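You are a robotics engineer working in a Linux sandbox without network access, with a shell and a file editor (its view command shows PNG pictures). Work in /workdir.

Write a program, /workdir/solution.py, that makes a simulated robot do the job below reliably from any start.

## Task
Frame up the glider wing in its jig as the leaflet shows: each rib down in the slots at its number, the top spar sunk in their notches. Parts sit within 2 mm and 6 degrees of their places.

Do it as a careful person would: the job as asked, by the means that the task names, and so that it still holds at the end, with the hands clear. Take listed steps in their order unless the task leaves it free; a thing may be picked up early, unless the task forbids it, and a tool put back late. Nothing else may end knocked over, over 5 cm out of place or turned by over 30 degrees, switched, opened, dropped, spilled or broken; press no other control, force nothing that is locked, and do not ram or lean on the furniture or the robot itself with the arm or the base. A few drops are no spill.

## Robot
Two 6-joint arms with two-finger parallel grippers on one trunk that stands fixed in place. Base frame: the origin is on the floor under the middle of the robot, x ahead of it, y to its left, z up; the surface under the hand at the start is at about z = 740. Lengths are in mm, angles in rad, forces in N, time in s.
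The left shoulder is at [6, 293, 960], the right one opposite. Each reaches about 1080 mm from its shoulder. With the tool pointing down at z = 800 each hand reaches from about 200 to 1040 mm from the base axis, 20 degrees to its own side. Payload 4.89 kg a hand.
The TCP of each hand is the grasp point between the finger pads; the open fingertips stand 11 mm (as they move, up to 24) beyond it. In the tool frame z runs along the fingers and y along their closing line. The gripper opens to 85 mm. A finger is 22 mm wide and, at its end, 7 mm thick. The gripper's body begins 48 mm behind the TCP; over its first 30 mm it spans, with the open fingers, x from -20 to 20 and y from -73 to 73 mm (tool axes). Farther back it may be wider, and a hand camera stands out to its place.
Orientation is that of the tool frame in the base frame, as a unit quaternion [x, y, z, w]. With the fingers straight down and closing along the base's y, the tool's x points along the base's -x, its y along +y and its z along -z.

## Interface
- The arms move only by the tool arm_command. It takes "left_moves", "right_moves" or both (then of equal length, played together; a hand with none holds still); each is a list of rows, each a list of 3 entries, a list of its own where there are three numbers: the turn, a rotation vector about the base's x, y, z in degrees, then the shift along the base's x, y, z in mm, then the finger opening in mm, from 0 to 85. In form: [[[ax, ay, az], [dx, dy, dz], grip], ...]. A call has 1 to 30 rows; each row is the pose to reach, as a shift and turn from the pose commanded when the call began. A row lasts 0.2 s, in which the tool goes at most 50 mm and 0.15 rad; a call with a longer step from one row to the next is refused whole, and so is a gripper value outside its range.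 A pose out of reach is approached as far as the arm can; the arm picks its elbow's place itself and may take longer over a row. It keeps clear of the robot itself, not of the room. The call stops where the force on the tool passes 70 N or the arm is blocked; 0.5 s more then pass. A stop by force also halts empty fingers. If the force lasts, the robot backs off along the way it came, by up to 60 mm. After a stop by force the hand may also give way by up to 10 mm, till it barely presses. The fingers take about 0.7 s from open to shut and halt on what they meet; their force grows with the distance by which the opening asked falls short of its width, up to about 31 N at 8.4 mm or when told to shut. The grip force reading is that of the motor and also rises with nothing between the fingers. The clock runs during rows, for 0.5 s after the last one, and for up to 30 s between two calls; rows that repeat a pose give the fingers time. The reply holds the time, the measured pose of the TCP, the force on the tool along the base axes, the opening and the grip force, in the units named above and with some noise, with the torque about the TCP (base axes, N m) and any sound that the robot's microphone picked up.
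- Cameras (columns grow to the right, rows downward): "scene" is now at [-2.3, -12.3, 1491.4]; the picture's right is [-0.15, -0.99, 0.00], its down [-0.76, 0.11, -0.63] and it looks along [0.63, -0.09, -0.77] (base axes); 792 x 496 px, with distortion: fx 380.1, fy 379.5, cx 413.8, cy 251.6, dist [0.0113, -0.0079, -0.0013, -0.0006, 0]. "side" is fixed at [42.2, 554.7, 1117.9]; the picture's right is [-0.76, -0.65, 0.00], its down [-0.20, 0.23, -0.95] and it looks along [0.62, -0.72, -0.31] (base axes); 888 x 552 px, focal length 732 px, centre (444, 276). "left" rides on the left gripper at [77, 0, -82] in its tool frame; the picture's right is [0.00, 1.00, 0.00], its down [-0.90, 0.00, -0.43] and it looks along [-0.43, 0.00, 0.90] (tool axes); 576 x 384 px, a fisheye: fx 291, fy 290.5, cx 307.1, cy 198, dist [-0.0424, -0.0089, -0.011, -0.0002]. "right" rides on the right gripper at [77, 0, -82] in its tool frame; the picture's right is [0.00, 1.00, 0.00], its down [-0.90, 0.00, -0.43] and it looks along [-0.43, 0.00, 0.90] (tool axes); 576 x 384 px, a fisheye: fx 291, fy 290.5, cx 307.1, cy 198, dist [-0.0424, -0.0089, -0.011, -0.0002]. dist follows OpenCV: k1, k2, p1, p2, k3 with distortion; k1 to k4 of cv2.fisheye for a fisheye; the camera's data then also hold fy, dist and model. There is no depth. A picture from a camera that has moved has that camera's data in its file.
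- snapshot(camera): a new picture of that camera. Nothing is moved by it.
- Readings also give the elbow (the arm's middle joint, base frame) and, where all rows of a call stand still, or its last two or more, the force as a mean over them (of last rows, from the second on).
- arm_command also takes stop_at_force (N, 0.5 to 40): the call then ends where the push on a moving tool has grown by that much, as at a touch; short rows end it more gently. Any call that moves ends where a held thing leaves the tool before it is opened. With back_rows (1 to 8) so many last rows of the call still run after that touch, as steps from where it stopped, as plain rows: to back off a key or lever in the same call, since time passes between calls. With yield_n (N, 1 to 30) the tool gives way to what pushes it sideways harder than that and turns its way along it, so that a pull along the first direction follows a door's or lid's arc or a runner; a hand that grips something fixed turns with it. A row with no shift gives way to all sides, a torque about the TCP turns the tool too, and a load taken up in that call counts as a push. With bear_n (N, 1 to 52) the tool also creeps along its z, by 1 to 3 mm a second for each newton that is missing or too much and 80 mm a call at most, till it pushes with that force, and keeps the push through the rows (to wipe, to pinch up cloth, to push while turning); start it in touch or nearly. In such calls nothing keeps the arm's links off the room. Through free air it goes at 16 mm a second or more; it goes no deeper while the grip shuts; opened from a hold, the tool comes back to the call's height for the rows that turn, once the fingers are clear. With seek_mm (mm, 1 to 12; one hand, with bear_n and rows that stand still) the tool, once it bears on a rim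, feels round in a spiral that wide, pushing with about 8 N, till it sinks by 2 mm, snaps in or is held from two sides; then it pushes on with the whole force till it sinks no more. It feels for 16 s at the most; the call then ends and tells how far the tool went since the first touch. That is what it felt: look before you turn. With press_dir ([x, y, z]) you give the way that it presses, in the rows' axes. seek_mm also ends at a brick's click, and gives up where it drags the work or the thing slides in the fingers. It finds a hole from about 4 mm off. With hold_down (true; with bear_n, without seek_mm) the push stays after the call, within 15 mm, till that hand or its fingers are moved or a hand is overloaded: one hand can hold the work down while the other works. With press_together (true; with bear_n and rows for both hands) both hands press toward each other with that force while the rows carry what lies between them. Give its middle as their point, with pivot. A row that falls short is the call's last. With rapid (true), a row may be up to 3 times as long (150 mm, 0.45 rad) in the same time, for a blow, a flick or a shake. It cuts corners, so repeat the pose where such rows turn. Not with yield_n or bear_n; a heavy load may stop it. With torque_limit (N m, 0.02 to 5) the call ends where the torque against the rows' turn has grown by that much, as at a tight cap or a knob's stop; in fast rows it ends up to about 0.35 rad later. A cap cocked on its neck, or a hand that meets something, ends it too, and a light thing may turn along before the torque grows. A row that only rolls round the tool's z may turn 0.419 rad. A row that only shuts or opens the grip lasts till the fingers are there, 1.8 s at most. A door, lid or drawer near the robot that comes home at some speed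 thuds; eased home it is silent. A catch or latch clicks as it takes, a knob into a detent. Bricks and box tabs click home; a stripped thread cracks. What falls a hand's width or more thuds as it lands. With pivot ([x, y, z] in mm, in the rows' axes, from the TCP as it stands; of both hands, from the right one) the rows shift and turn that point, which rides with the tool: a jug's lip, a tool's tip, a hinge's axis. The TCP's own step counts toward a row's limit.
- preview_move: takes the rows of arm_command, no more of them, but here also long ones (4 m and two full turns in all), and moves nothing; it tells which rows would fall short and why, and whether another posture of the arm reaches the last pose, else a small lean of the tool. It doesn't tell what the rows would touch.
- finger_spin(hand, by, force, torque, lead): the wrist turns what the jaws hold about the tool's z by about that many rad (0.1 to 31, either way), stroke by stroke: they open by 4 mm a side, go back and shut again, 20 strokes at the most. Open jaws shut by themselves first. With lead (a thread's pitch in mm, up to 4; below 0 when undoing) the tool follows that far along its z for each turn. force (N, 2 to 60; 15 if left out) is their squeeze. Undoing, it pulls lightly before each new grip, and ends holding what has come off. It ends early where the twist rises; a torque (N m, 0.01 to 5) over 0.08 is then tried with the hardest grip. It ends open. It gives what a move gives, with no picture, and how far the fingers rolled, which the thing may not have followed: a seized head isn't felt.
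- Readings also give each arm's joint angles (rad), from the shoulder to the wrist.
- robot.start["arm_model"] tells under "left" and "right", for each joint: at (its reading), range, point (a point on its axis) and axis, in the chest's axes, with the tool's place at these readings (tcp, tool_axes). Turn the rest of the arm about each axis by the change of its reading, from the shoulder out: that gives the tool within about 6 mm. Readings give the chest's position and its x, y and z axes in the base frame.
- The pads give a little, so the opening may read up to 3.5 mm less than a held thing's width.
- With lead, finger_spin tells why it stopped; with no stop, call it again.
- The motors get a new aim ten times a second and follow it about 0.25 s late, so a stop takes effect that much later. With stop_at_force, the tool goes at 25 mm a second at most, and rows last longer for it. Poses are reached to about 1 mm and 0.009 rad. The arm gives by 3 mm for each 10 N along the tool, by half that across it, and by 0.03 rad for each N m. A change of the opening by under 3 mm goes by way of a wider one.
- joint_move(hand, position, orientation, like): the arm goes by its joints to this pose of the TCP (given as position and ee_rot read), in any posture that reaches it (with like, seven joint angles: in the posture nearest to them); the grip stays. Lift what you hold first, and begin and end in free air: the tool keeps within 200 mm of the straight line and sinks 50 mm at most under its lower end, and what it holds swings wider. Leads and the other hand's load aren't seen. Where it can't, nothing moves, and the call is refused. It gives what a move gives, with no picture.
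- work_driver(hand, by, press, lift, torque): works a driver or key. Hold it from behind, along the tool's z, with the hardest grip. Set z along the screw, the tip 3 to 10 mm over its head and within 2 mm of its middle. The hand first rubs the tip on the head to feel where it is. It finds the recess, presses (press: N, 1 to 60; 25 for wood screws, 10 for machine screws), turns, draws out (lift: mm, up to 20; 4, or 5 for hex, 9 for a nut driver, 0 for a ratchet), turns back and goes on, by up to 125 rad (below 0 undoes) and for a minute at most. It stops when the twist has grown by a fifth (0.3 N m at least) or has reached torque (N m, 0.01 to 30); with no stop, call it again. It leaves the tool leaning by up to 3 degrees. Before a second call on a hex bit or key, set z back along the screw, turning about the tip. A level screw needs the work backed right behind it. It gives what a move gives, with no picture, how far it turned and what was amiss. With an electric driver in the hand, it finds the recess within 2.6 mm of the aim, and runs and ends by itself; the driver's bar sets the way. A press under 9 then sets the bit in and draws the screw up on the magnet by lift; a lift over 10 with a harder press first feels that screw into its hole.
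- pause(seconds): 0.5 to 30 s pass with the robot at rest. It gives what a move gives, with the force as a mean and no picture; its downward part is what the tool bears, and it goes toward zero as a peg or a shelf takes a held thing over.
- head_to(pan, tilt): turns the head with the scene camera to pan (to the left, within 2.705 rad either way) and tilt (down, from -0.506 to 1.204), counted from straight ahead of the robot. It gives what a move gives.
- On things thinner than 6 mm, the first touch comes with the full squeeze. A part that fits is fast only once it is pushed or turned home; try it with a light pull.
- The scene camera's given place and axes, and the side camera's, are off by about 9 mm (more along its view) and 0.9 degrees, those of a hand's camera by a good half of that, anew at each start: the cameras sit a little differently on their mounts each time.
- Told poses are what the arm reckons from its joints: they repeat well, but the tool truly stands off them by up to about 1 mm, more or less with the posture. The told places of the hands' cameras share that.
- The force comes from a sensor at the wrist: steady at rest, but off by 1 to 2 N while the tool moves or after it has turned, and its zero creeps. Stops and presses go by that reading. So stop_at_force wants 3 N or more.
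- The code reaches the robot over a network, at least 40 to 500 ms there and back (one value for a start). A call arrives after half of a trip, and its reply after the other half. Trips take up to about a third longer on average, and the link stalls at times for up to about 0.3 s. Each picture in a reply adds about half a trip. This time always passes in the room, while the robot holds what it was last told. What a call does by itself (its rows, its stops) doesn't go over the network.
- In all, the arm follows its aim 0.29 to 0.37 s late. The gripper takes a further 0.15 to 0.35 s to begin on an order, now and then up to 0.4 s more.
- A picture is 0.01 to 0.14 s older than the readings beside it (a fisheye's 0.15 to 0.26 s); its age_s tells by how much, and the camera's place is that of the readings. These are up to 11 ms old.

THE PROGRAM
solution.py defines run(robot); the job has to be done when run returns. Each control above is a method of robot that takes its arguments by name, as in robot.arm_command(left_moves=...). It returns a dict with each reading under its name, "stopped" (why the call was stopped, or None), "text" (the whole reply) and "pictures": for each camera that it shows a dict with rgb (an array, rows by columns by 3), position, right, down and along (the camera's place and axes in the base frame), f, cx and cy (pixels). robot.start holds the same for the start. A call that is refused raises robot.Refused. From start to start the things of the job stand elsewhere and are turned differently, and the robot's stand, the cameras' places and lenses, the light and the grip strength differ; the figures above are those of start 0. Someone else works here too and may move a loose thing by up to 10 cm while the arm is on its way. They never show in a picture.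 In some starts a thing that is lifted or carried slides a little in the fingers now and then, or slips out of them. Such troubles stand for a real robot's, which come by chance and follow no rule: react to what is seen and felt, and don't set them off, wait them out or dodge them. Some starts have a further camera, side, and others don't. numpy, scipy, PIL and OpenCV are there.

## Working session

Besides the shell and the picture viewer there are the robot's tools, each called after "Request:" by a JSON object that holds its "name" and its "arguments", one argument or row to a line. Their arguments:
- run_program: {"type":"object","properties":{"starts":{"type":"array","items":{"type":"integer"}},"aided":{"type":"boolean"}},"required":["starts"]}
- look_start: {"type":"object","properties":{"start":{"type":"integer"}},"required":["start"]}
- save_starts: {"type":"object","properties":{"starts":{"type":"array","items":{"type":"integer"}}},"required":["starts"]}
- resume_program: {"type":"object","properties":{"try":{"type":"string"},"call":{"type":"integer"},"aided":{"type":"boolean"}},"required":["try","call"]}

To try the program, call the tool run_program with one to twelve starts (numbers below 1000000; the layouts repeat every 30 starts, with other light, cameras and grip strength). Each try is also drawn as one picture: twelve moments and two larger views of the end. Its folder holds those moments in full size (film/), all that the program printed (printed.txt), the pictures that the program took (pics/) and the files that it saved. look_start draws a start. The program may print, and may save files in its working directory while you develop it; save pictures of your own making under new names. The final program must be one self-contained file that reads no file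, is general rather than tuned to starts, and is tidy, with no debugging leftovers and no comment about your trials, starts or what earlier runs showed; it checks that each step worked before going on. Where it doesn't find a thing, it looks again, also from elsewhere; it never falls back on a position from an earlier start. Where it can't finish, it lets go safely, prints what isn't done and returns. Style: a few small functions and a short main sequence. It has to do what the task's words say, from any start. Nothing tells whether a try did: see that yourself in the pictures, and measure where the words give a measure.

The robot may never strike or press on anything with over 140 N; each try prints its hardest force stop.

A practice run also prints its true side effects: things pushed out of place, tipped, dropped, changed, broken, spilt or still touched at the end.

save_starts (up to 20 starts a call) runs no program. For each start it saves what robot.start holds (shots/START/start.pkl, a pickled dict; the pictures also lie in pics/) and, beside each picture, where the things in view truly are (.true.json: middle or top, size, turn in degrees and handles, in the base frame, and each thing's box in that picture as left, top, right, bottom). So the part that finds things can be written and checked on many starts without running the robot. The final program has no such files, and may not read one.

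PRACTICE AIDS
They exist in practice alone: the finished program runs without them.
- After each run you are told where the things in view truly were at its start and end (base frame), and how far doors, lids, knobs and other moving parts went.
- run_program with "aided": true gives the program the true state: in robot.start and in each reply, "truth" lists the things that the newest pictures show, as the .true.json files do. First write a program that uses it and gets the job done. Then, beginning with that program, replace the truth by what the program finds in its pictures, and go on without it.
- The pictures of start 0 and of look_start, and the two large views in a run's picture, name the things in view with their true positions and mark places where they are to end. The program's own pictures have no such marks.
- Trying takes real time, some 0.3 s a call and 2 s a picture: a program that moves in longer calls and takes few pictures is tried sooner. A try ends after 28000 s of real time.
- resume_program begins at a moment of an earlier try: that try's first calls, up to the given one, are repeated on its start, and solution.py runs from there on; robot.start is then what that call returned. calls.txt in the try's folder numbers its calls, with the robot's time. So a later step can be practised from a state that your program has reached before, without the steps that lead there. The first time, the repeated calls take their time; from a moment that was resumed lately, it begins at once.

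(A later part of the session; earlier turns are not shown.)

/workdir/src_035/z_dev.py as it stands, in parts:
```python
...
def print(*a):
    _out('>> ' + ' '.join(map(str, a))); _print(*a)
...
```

View /workdir/runs/037_start236/film.png

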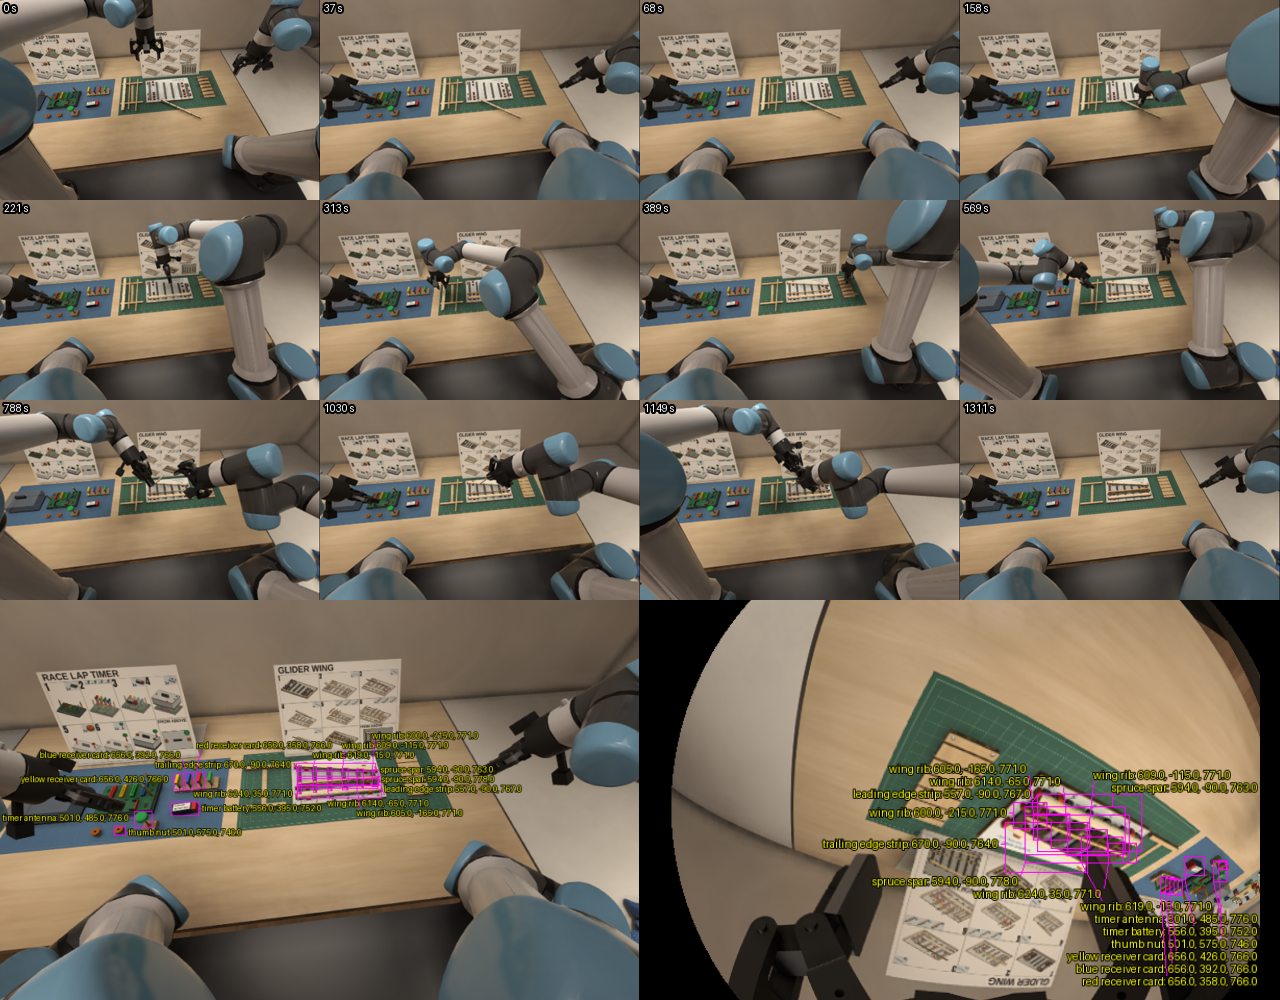

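View /workdir/runs/037_start234/film.png

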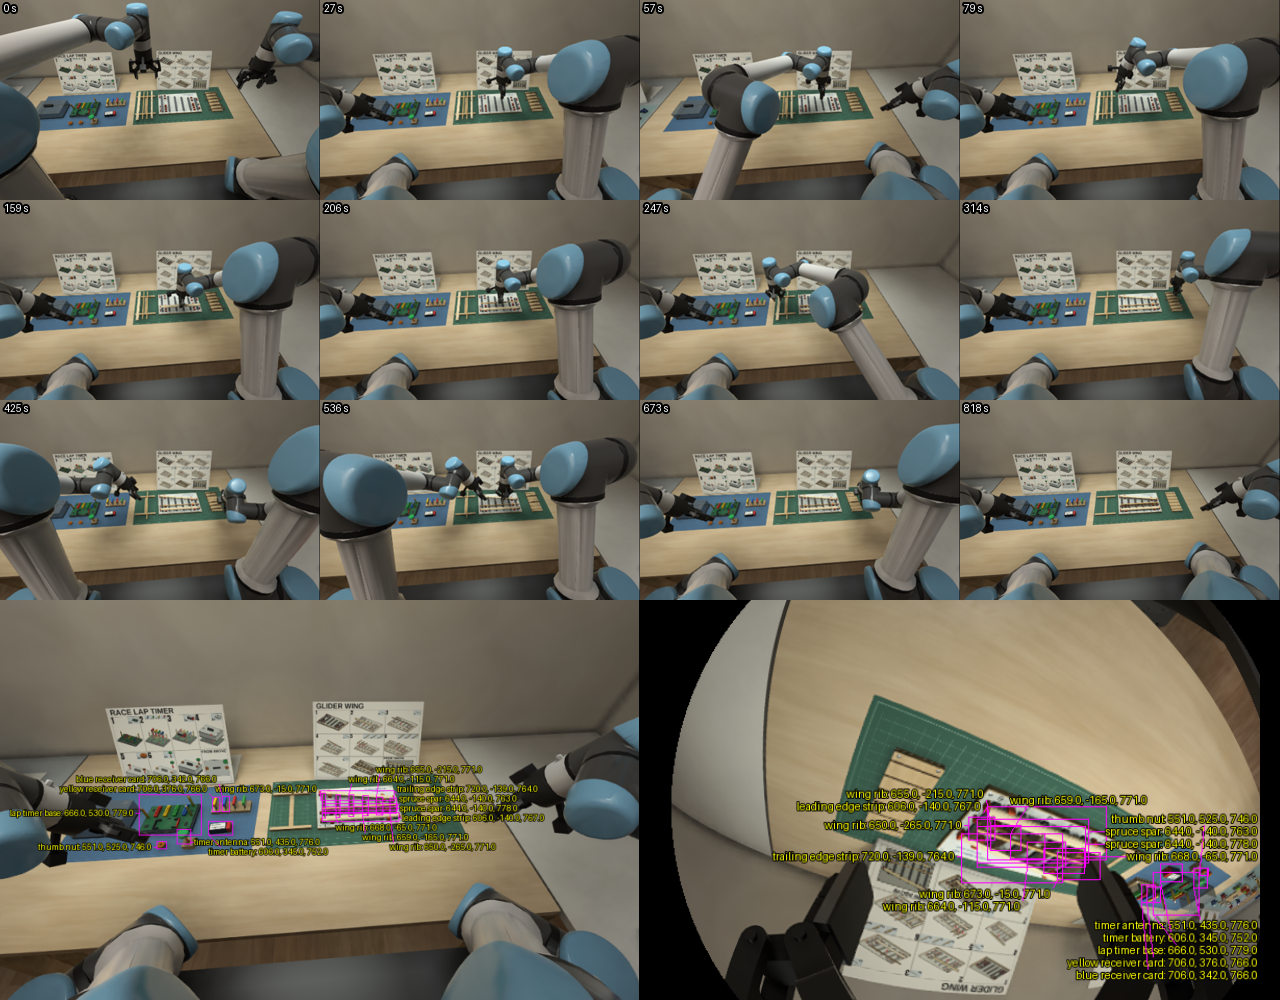

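```bash
cd /workdir && for d in runs/035_start* runs/036_start* runs/037_start*; do if [ -s $d/printed.txt ]; then echo "== $d"; cat $d/printed.txt; fi; done; ls runs/037_start234; grep -n -i "stop\|left the\|thud" runs/037_start234/calls.txt | head -40
```

```text
== runs/035_start210
rib 2: it slipped out of the fingers
== runs/035_start211
trailing edge: it slipped out of the fingers
== runs/036_start222
trailing edge: the fingers did not get hold of it
rib 5: it slipped out of the fingers
== runs/036_start224
rib 3: it slipped out of the fingers
rib 3: the left arm was stopped on its way
== runs/036_start225
rib 4: it slipped out of the fingers
rib 6: it slipped out of the fingers
== runs/036_start226
rib 1: it slipped out of the fingers
== runs/036_start228
rib 3: it slipped out of the fingers
rib 3: it slipped out of the fingers
rib 5: it slipped out of the fingers
== runs/036_start232
leading edge: it slipped out of the fingers
== runs/037_start234
rib 1: it slipped out of the fingers
rib 6: it slipped out of the fingers
rib 6: the left arm was stopped on its way
== runs/037_start236
rib 2: it slipped out of the fingers
rib 5: it slipped out of the fingers
rib 6: it slipped out of the fingers
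rib 6: it slipped out of the fingers
calls.txt
film
film.png
pics
printed.txt
solution.py
```

```bash
cd /workdir && grep -n "stopped on its way" -B22 -A6 solution.py | head -120; awk 'NR>=255 && NR<=320' runs/037_start234/calls.txt | cut -c1-170
```

```text
778-        return [(part.shape, part.pose) for part in lying_about if part.pose is not None]
779-
780-    def things(self, but=None):
781-        return self.fixtures + self.leaflets + self.loose(but)
782-
783-    def around(self, part):
784-        """The things around a part, among them a hand that holds it."""
785-        return self.things(part) + [arm.solid for arm in self.arms if arm.load is part]
786-
787-    def clear(self, arm, tool, margin=14):
788-        return not self.fixtures or distance(self.things(), arm.bulk(tool)).min() > margin
789-
790-    def travel(self, arm, goal):
791-        """Go up, across and down to the goal, high enough for the hand and its load to clear everything."""
792-        if norm(offset(arm.pose, goal)) < 3 and abs(arm.width - arm.opening) < 3:
793-            return
794-        for height in range(100, 400, 30):
795-            start, end = (shift(z=max(0, self.table[2, 3] + height - p[2, 3])) @ p for p in (arm.pose, goal))
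796-            if all(self.clear(arm, pose) for pose in path(start, end)):
797-                break
798-        if not arm.follow(path(arm.pose, start) + path(start, end) + path(end, goal, 30)):
799-            self.check_loads()
800:            raise Trouble(f"the {arm.side} arm was stopped on its way")
801-
802-    def check_loads(self):
803-        for arm in self.arms:
804-            if arm.load:
805-                arm.grip(0)
806-
255 576.5 s arm_command
256 580.8 s arm_command
257 580.9 s snapshot
258 581.1 s snapshot
259 583.5 s arm_command
260 583.7 s snapshot
261 583.9 s snapshot
262 588.3 s arm_command
263 588.4 s snapshot
264 588.6 s snapshot
265 591.0 s arm_command
266 592.8 s arm_command
267 592.9 s snapshot
268 593.1 s snapshot
269 598.6 s arm_command
270 598.8 s snapshot
271 602.1 s arm_command
272 602.2 s snapshot
273 608.5 s arm_command
274 608.7 s snapshot
275 610.1 s arm_command
276 612.2 s arm_command
277 614.0 s arm_command
278 615.8 s arm_command
279 616.6 s arm_command
280 621.0 s arm_command
281 627.8 s arm_command
282 628.8 s arm_command
283 629.0 s snapshot
284 631.4 s arm_command
285 631.5 s snapshot
286 634.0 s arm_command
287 634.1 s snapshot
288 636.6 s arm_command
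289 636.8 s snapshot
290 639.2 s arm_command
291 639.4 s snapshot
292 641.8 s arm_command
293 642.0 s snapshot
294 673.4 s arm_command
295 674.8 s arm_command
296 674.9 s snapshot
297 678.2 s arm_command
298 678.3 s snapshot
299 684.9 s arm_command
300 685.0 s snapshot
301 686.5 s arm_command
302 688.5 s arm_command
303 690.3 s arm_command
304 692.1 s arm_command
305 696.7 s arm_command
306 700.9 s arm_command
307 701.1 s snapshot
308 701.3 s snapshot
309 703.6 s arm_command
310 703.7 s snapshot
311 703.9 s snapshot
312 708.1 s arm_command
313 708.3 s snapshot
314 708.5 s snapshot
315 712.9 s arm_command
316 714.9 s arm_command
317 715.0 s snapshot
318 715.2 s snapshot
319 720.4 s arm_command
320 723.0 s arm_command
```

```bash
cd /workdir && grep -n "def follow" -B42 -A26 solution.py; sed -n '/^def run/,$p' solution.py; grep -n "except Trouble" -B16 -A14 solution.py | tail -90
```

```text
677-        self.base = np.add(readings["chest position"], readings["arm_model"][side]["point"][0])
678-        self.opening = 85.0
679-        self.mount_error, self.gains = np.eye(4), np.ones(3)  # of its camera
680-        self.frame = np.eye(4)  # corrects the poses that the arm reckons from its joints
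681-        self.play = np.zeros(3)  # between the tool's place as told with a picture and as read
682-        self.load, self.in_hand = None, None
683-        self.unreached = []  # tool poses that it has fallen short of
684-
685-    def read(self, name):
686-        return np.array(self.readings[f"{self.side}_{name}"], float)
687-
688-    @property
689-    def pose(self):
690-        attitude = Rotation.from_quat(self.read("ee_rot")).as_rotvec(degrees=True)
691-        return self.frame @ shift(*self.read("position") + self.play) @ turn(*attitude)
692-
693-    @property
694-    def width(self):
695-        return float(self.read("gripper_width"))
696-
697-    @property
698-    def solid(self):
699-        return gripper_shape(round(self.width)), self.pose
700-
701-    def reaches(self, tool):
702-        if any(norm(offset(tool, pose) / (100, 100, 100, 10, 10, 10)) < 1 for pose in self.unreached):
703-            return False
704-        wrist = apply(tool, (0, 0, -240))
705-        return norm(wrist - self.base) < 895 and -120 < yaw_and_lean(tool)[0] < (150 if self.side == "right" else 100)
706-
707-    def bulk(self, tool):
708-        """Points on the gripper and on its load, with the tool at this pose."""
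709-        points = gripper_shape(round(max(self.width, self.opening))).points
710-        if self.load:
711-            points = np.r_[points, apply(self.in_hand, self.load.shape.points)]
712-        return apply(tool, points)
713-
714-    def check_load(self):
715-        if self.load and self.width < 1.2:
716-            self.load.pose, self.load = None, None
717-            raise Trouble("it slipped out of the fingers")
718-
719:    def follow(self, poses, **options):
720-        """Go through the poses; tell whether nothing stopped the arm."""
721-        origin, *poses = inv(self.frame) @ [self.pose, *poses]
722-        for first in range(0, len(poses), 30):
723-            steps = [offset(pose, origin) for pose in poses[first:first + 30]]
724-            rows = [[step[3:].tolist(), step[:3].tolist(), float(self.opening)] for step in steps]
725-            try:
726-                self.readings.update(self.robot.arm_command(**{f"{self.side}_moves": rows}, **options))
727-            except self.robot.Refused as refusal:
728-                raise Trouble(f"a move was refused ({refusal})") from refusal
729-            self.check_load()
730-            if self.readings["stopped"]:
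731-                return False
732-            origin = poses[first + len(rows) - 1]
733-        return True
734-
735-    def move(self, goal, step=45, **options):
736-        return self.follow(path(self.pose, goal, step), **options)
737-
738-    def feel(self, goal, force=6):
739-        """Move slowly to the goal; tell whether a touch ended the move."""
740-        return not self.move(goal, 5, stop_at_force=force)
741-
742-    def grip(self, opening):
743-        self.opening = opening
744-        self.follow([self.pose] * 3)
745-
def run(robot):
    bench = Bench(robot)
    try:
        find_jig(bench)
        survey(bench)
        build(bench)
    except Trouble as trouble:
        missing = ", ".join(part.name for part in bench.parts if not in_place(bench, part))
        print(f"Stopped: {trouble}. Not in place: {missing}.")
    withdraw(bench)
1400-
1401-def install(bench, part):
1402-    """Find the part and fit it, starting afresh whenever a step goes wrong."""
1403-    for _ in range(14):
1404-        try:
1405-            empty_hands(bench)
1406-            if not locate(bench, part):
1407-                print(f"{part.name}: it is not to be seen")
1408-                break
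1409-            if in_place(bench, part):
1410-                return
1411-            take(bench, part)
1412-            if bench.right.load:
1413-                insert(bench, part)
1414-                if seated(bench, part, *look_at_jig(bench, part)):
1415-                    return
1416:        except Trouble as trouble:
1417-            print(f"{part.name}: {trouble}")
1418-    raise Trouble(f"the {part.name} could not be fitted")
1419-
1420-
1421-def astray(bench, parts):
1422-    """Look the frame over from four sides; tell which of these parts do not sit in their places."""
1423-    middle = bench.jig @ shift(20)
1424-    views = place_by_jig(bench, close_looks(bench, middle) + close_looks(bench, middle @ turn(z=90)), bench.things())
1425-    return [part for part in parts if not seated(bench, part, views, bench.things(part))]
1426-
1427-
1428-def build(bench):
1429-    """Fit the strips, the ribs and the top spar; go over each of these stages before the next one covers it."""
1430-    for stage in (bench.parts[:3], bench.parts[3:-1], bench.parts[-1:]):
1431-        for part in stage:
1432-            install(bench, part)
1433-        for part in astray(bench, stage):
1434-            install(bench, part)
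1435-
1436-
1437-def withdraw(bench):
1438-    """Put down whatever is held and take both hands away from the work."""
1439-    for step in (empty_hands, lambda bench: bench.park(bench.left), lambda bench: bench.park(bench.right)):
1440-        try:
1441-            step(bench)
1442:        except Trouble as trouble:
1443-            print(f"While withdrawing: {trouble}")
1444-
1445-
1446-def run(robot):
1447-    bench = Bench(robot)
1448-    try:
1449-        find_jig(bench)
1450-        survey(bench)
1451-        build(bench)
1452:    except Trouble as trouble:
1453-        missing = ", ".join(part.name for part in bench.parts if not in_place(bench, part))
1454-        print(f"Stopped: {trouble}. Not in place: {missing}.")
1455-    withdraw(bench)
```

```bash
cd /workdir && cmp solution.py final_035.py && cat > solution.py <<'E'
def run(robot):
    print(robot.start.get("stopped"))
    print(robot.start["text"][:900])
E
echo done
```

```text
done
```

Request:
{"name": "resume_program", "arguments": {
  "try": "037_start234",
  "call": 282
}}

```text
start 234: the program ran to its end; ended at 629 s after 0 calls; force stops 0; side effects: none; picture: runs/038_start234/film.png
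truly, at the start (base frame, mm): leading edge strip middle [676.0, 59.0, 759.0], turned 0.0 degrees; spruce spar middle [676.0, 93.0, 755.0], turned 0.0 degrees; spruce spar middle [676.0, 121.0, 755.0], turned 0.0 degrees; trailing edge strip middle [676.0, 156.0, 756.0], turned 10.0 degrees; wing rib middle [692.0, -402.0, 755.0], turned 0.0 degrees; wing rib middle [596.0, -402.0, 755.0], turned 0.0 degrees; wing rib middle [756.0, -402.0, 755.0], turned 0.0 degrees; wing rib middle [628.0, -402.0, 755.0], turned 0.0 degrees; wing rib middle [724.0, -402.0, 755.0], turned 0.0 degrees; wing rib middle [660.0, -402.0, 755.0], turned 0.0 degrees; green receiver card middle [706.0, 274.0, 766.0], turned -90.0 degrees; red receiver card middle [706.0, 308.0, 766.0], turned -90.0 degrees; timer battery middle [606.0, 345.0, 752.0], turned -86.0 degrees; blue receiver card middle [706.0, 342.0, 766.0], turned -90.0 degrees
truly, at the end (base frame, mm): leading edge strip middle [606.0, -140.0, 767.0], turned -90.0 degrees; spruce spar middle [676.0, 93.0, 755.0], turned 0.0 degrees; spruce spar middle [644.0, -140.0, 763.0], turned -90.0 degrees; trailing edge strip middle [720.0, -139.0, 764.0], turned -90.0 degrees; wing rib middle [672.0, -15.0, 771.0], turned -90.0 degrees; wing rib middle [668.0, -65.0, 771.0], turned -90.0 degrees; wing rib middle [663.0, -115.0, 771.0], turned -90.0 degrees; wing rib middle [659.0, -165.0, 771.0], turned -90.0 degrees; wing rib middle [655.0, -215.0, 771.0], turned -89.0 degrees; wing rib middle [660.0, -400.0, 755.0], turned 0.0 degrees; timer antenna middle [551.0, 435.0, 776.0], turned 90.0 degrees; thumb nut middle [551.0, 525.0, 746.0], turned 90.0 degrees; timer battery middle [606.0, 345.0, 752.0], turned -86.0 degrees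; lap timer base middle [666.0, 530.0, 779.0], turned -90.0 degrees; yellow receiver card middle [706.0, 376.0, 766.0], turned -90.0 degrees; blue receiver card middle [706.0, 342.0, 766.0], turned -90.0 degrees
None
t: 628.8
left_position: [395.8, 420.7, 1019.4]
left_ee_rot: [0.256, 0.942, -0.056, 0.208]
left_force: [-1.6, -1.9, 2.2]
left_mean force: [-1.68, -1.96, 2.06]
left_moment: [0.27, -0.09, 0.09]
left_gripper_width: 85.2
left_gripper_force: 0.0
left_joint angles: [-0.766, -0.693, 0.0, 2.419, 1.854, 1.154, -1.269]
left_elbow: [-131.0, 227.0, 1286.8]
right_position: [643.5, -484.4, 954.3]
right_ee_rot: [0.69, 0.69, 0.153, -0.154]
right_force: [1.8, -2.5, -0.6]
right_mean force: [1.8, -2.25, -0.61]
right_moment: [0.41, 0.09, 0.25]
right_gripper_width: 84.8
right_gripper_force: 0.0
right_joint angles: [-0.501, 0.333, 0.0, 1.674, 1.785, 1.19, 1.026]
right_elbow: [185.9, -480.8, 1362.1]
right joints allow a turn about the tool's z of: [1.92, -4.014]
chest position: [0.1, -0.0, 959.8]
chest axes: [[1.0, 0.0, 0.0], [0.0, 1.0, 0.0], [0.0, 0.0, 1.0]]
head pan, tilt: [-0.073, 0.833]
```

```bash
cd /workdir && cp final_035.py solution.py && cmp solution.py runs/037_start239/solution.py && echo restored
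```

```text
restored
```

```bash
cd /workdir && cat > solution.py <<'E'
def run(robot):
    print(robot.start.get("stopped"))
    print(robot.start["text"][:1300])
E
echo done
```

```text
done
```

Request:
{"name": "resume_program", "arguments": {
  "try": "037_start234",
  "call": 279
}}

```text
start 234: the program ran to its end; ended at 617 s after 0 calls; force stops 0; side effects: none; picture: runs/039_start234/film.png
truly, at the start (base frame, mm): leading edge strip middle [676.0, 59.0, 759.0], turned 0.0 degrees; spruce spar middle [676.0, 93.0, 755.0], turned 0.0 degrees; spruce spar middle [676.0, 121.0, 755.0], turned 0.0 degrees; trailing edge strip middle [676.0, 156.0, 756.0], turned 10.0 degrees; wing rib middle [692.0, -402.0, 755.0], turned 0.0 degrees; wing rib middle [596.0, -402.0, 755.0], turned 0.0 degrees; wing rib middle [756.0, -402.0, 755.0], turned 0.0 degrees; wing rib middle [628.0, -402.0, 755.0], turned 0.0 degrees; wing rib middle [724.0, -402.0, 755.0], turned 0.0 degrees; wing rib middle [660.0, -402.0, 755.0], turned 0.0 degrees; green receiver card middle [706.0, 274.0, 766.0], turned -90.0 degrees; red receiver card middle [706.0, 308.0, 766.0], turned -90.0 degrees; timer battery middle [606.0, 345.0, 752.0], turned -86.0 degrees; blue receiver card middle [706.0, 342.0, 766.0], turned -90.0 degrees
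truly, at the end (base frame, mm): leading edge strip middle [606.0, -140.0, 767.0], turned -90.0 degrees; spruce spar middle [676.0, 93.0, 755.0], turned 0.0 degrees; spruce spar middle [644.0, -140.0, 763.0], turned -90.0 degrees; trailing edge strip middle [720.0, -139.0, 764.0], turned -90.0 degrees; wing rib middle [672.0, -15.0, 771.0], turned -90.0 degrees; wing rib middle [668.0, -65.0, 771.0], turned -90.0 degrees; wing rib middle [663.0, -115.0, 771.0], turned -90.0 degrees; wing rib middle [659.0, -165.0, 771.0], turned -90.0 degrees; wing rib middle [655.0, -215.0, 771.0], turned -89.0 degrees; wing rib middle [660.0, -400.0, 755.0], turned 0.0 degrees; wing leaflet middle [918.0, -200.0, 873.0], turned -95.0 degrees; green receiver card middle [706.0, 274.0, 766.0], turned -90.0 degrees; red receiver card middle [706.0, 308.0, 766.0], turned -90.0 degrees; timer battery middle [606.0, 345.0, 752.0], turned -86.0 degrees; blue receiver card middle [706.0, 342.0, 766.0], turned -90.0 degrees
stopped in row 1 (right hand): the held thing left the tool; the commanded pose is now the measured one
t: 616.6
left_position: [607.4, -69.5, 908.1]
left_ee_rot: [0.57, 0.78, -0.152, 0.209]
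left_force: [-4.1, -3.4, 4.1]
left_moment: [0.67, -0.34, 0.26]
left_gripper_width: 85.2
left_gripper_force: 0.0
left_joint angles: [0.419, 0.538, 0.0, 1.702, 2.609, 1.189, -0.771]
left_elbow: [256.0, 325.1, 1325.0]
right_position: [659.5, -401.7, 811.9]
right_ee_rot: [-0.705, 0.709, 0.002, 0.004]
right_force: [-0.2, -0.2, -0.4]
right_moment: [0.03, -0.03, -0.02]
right_gripper_width: 0.0
right_gripper_force: 18.6
right_joint angles: [-0.199, 0.508, 0.0, 1.847, 2.356, 1.562, -1.763]
right_elbow: [264.0, -454.2, 1331.1]
left joints allow a turn about the tool's z of: [2.269, -3.84]
chest position: [0.1, -0.0, 959.8]
chest axes: [[1.0, 0.0, 0.0], [0.0, 1.0, 0.0], [0.0, 0.0, 1.0]]
head pan, tilt: [-0.073, 0.833]
stopped in row 1 (right hand): the held thing left the tool; the commanded pose is now the measured one
```

```bash
cd /workdir && cp final_035.py solution.py && cmp solution.py runs/037_start239/solution.py && echo restored && wc -l solution.py
```

```text
restored
1455 solution.py
```

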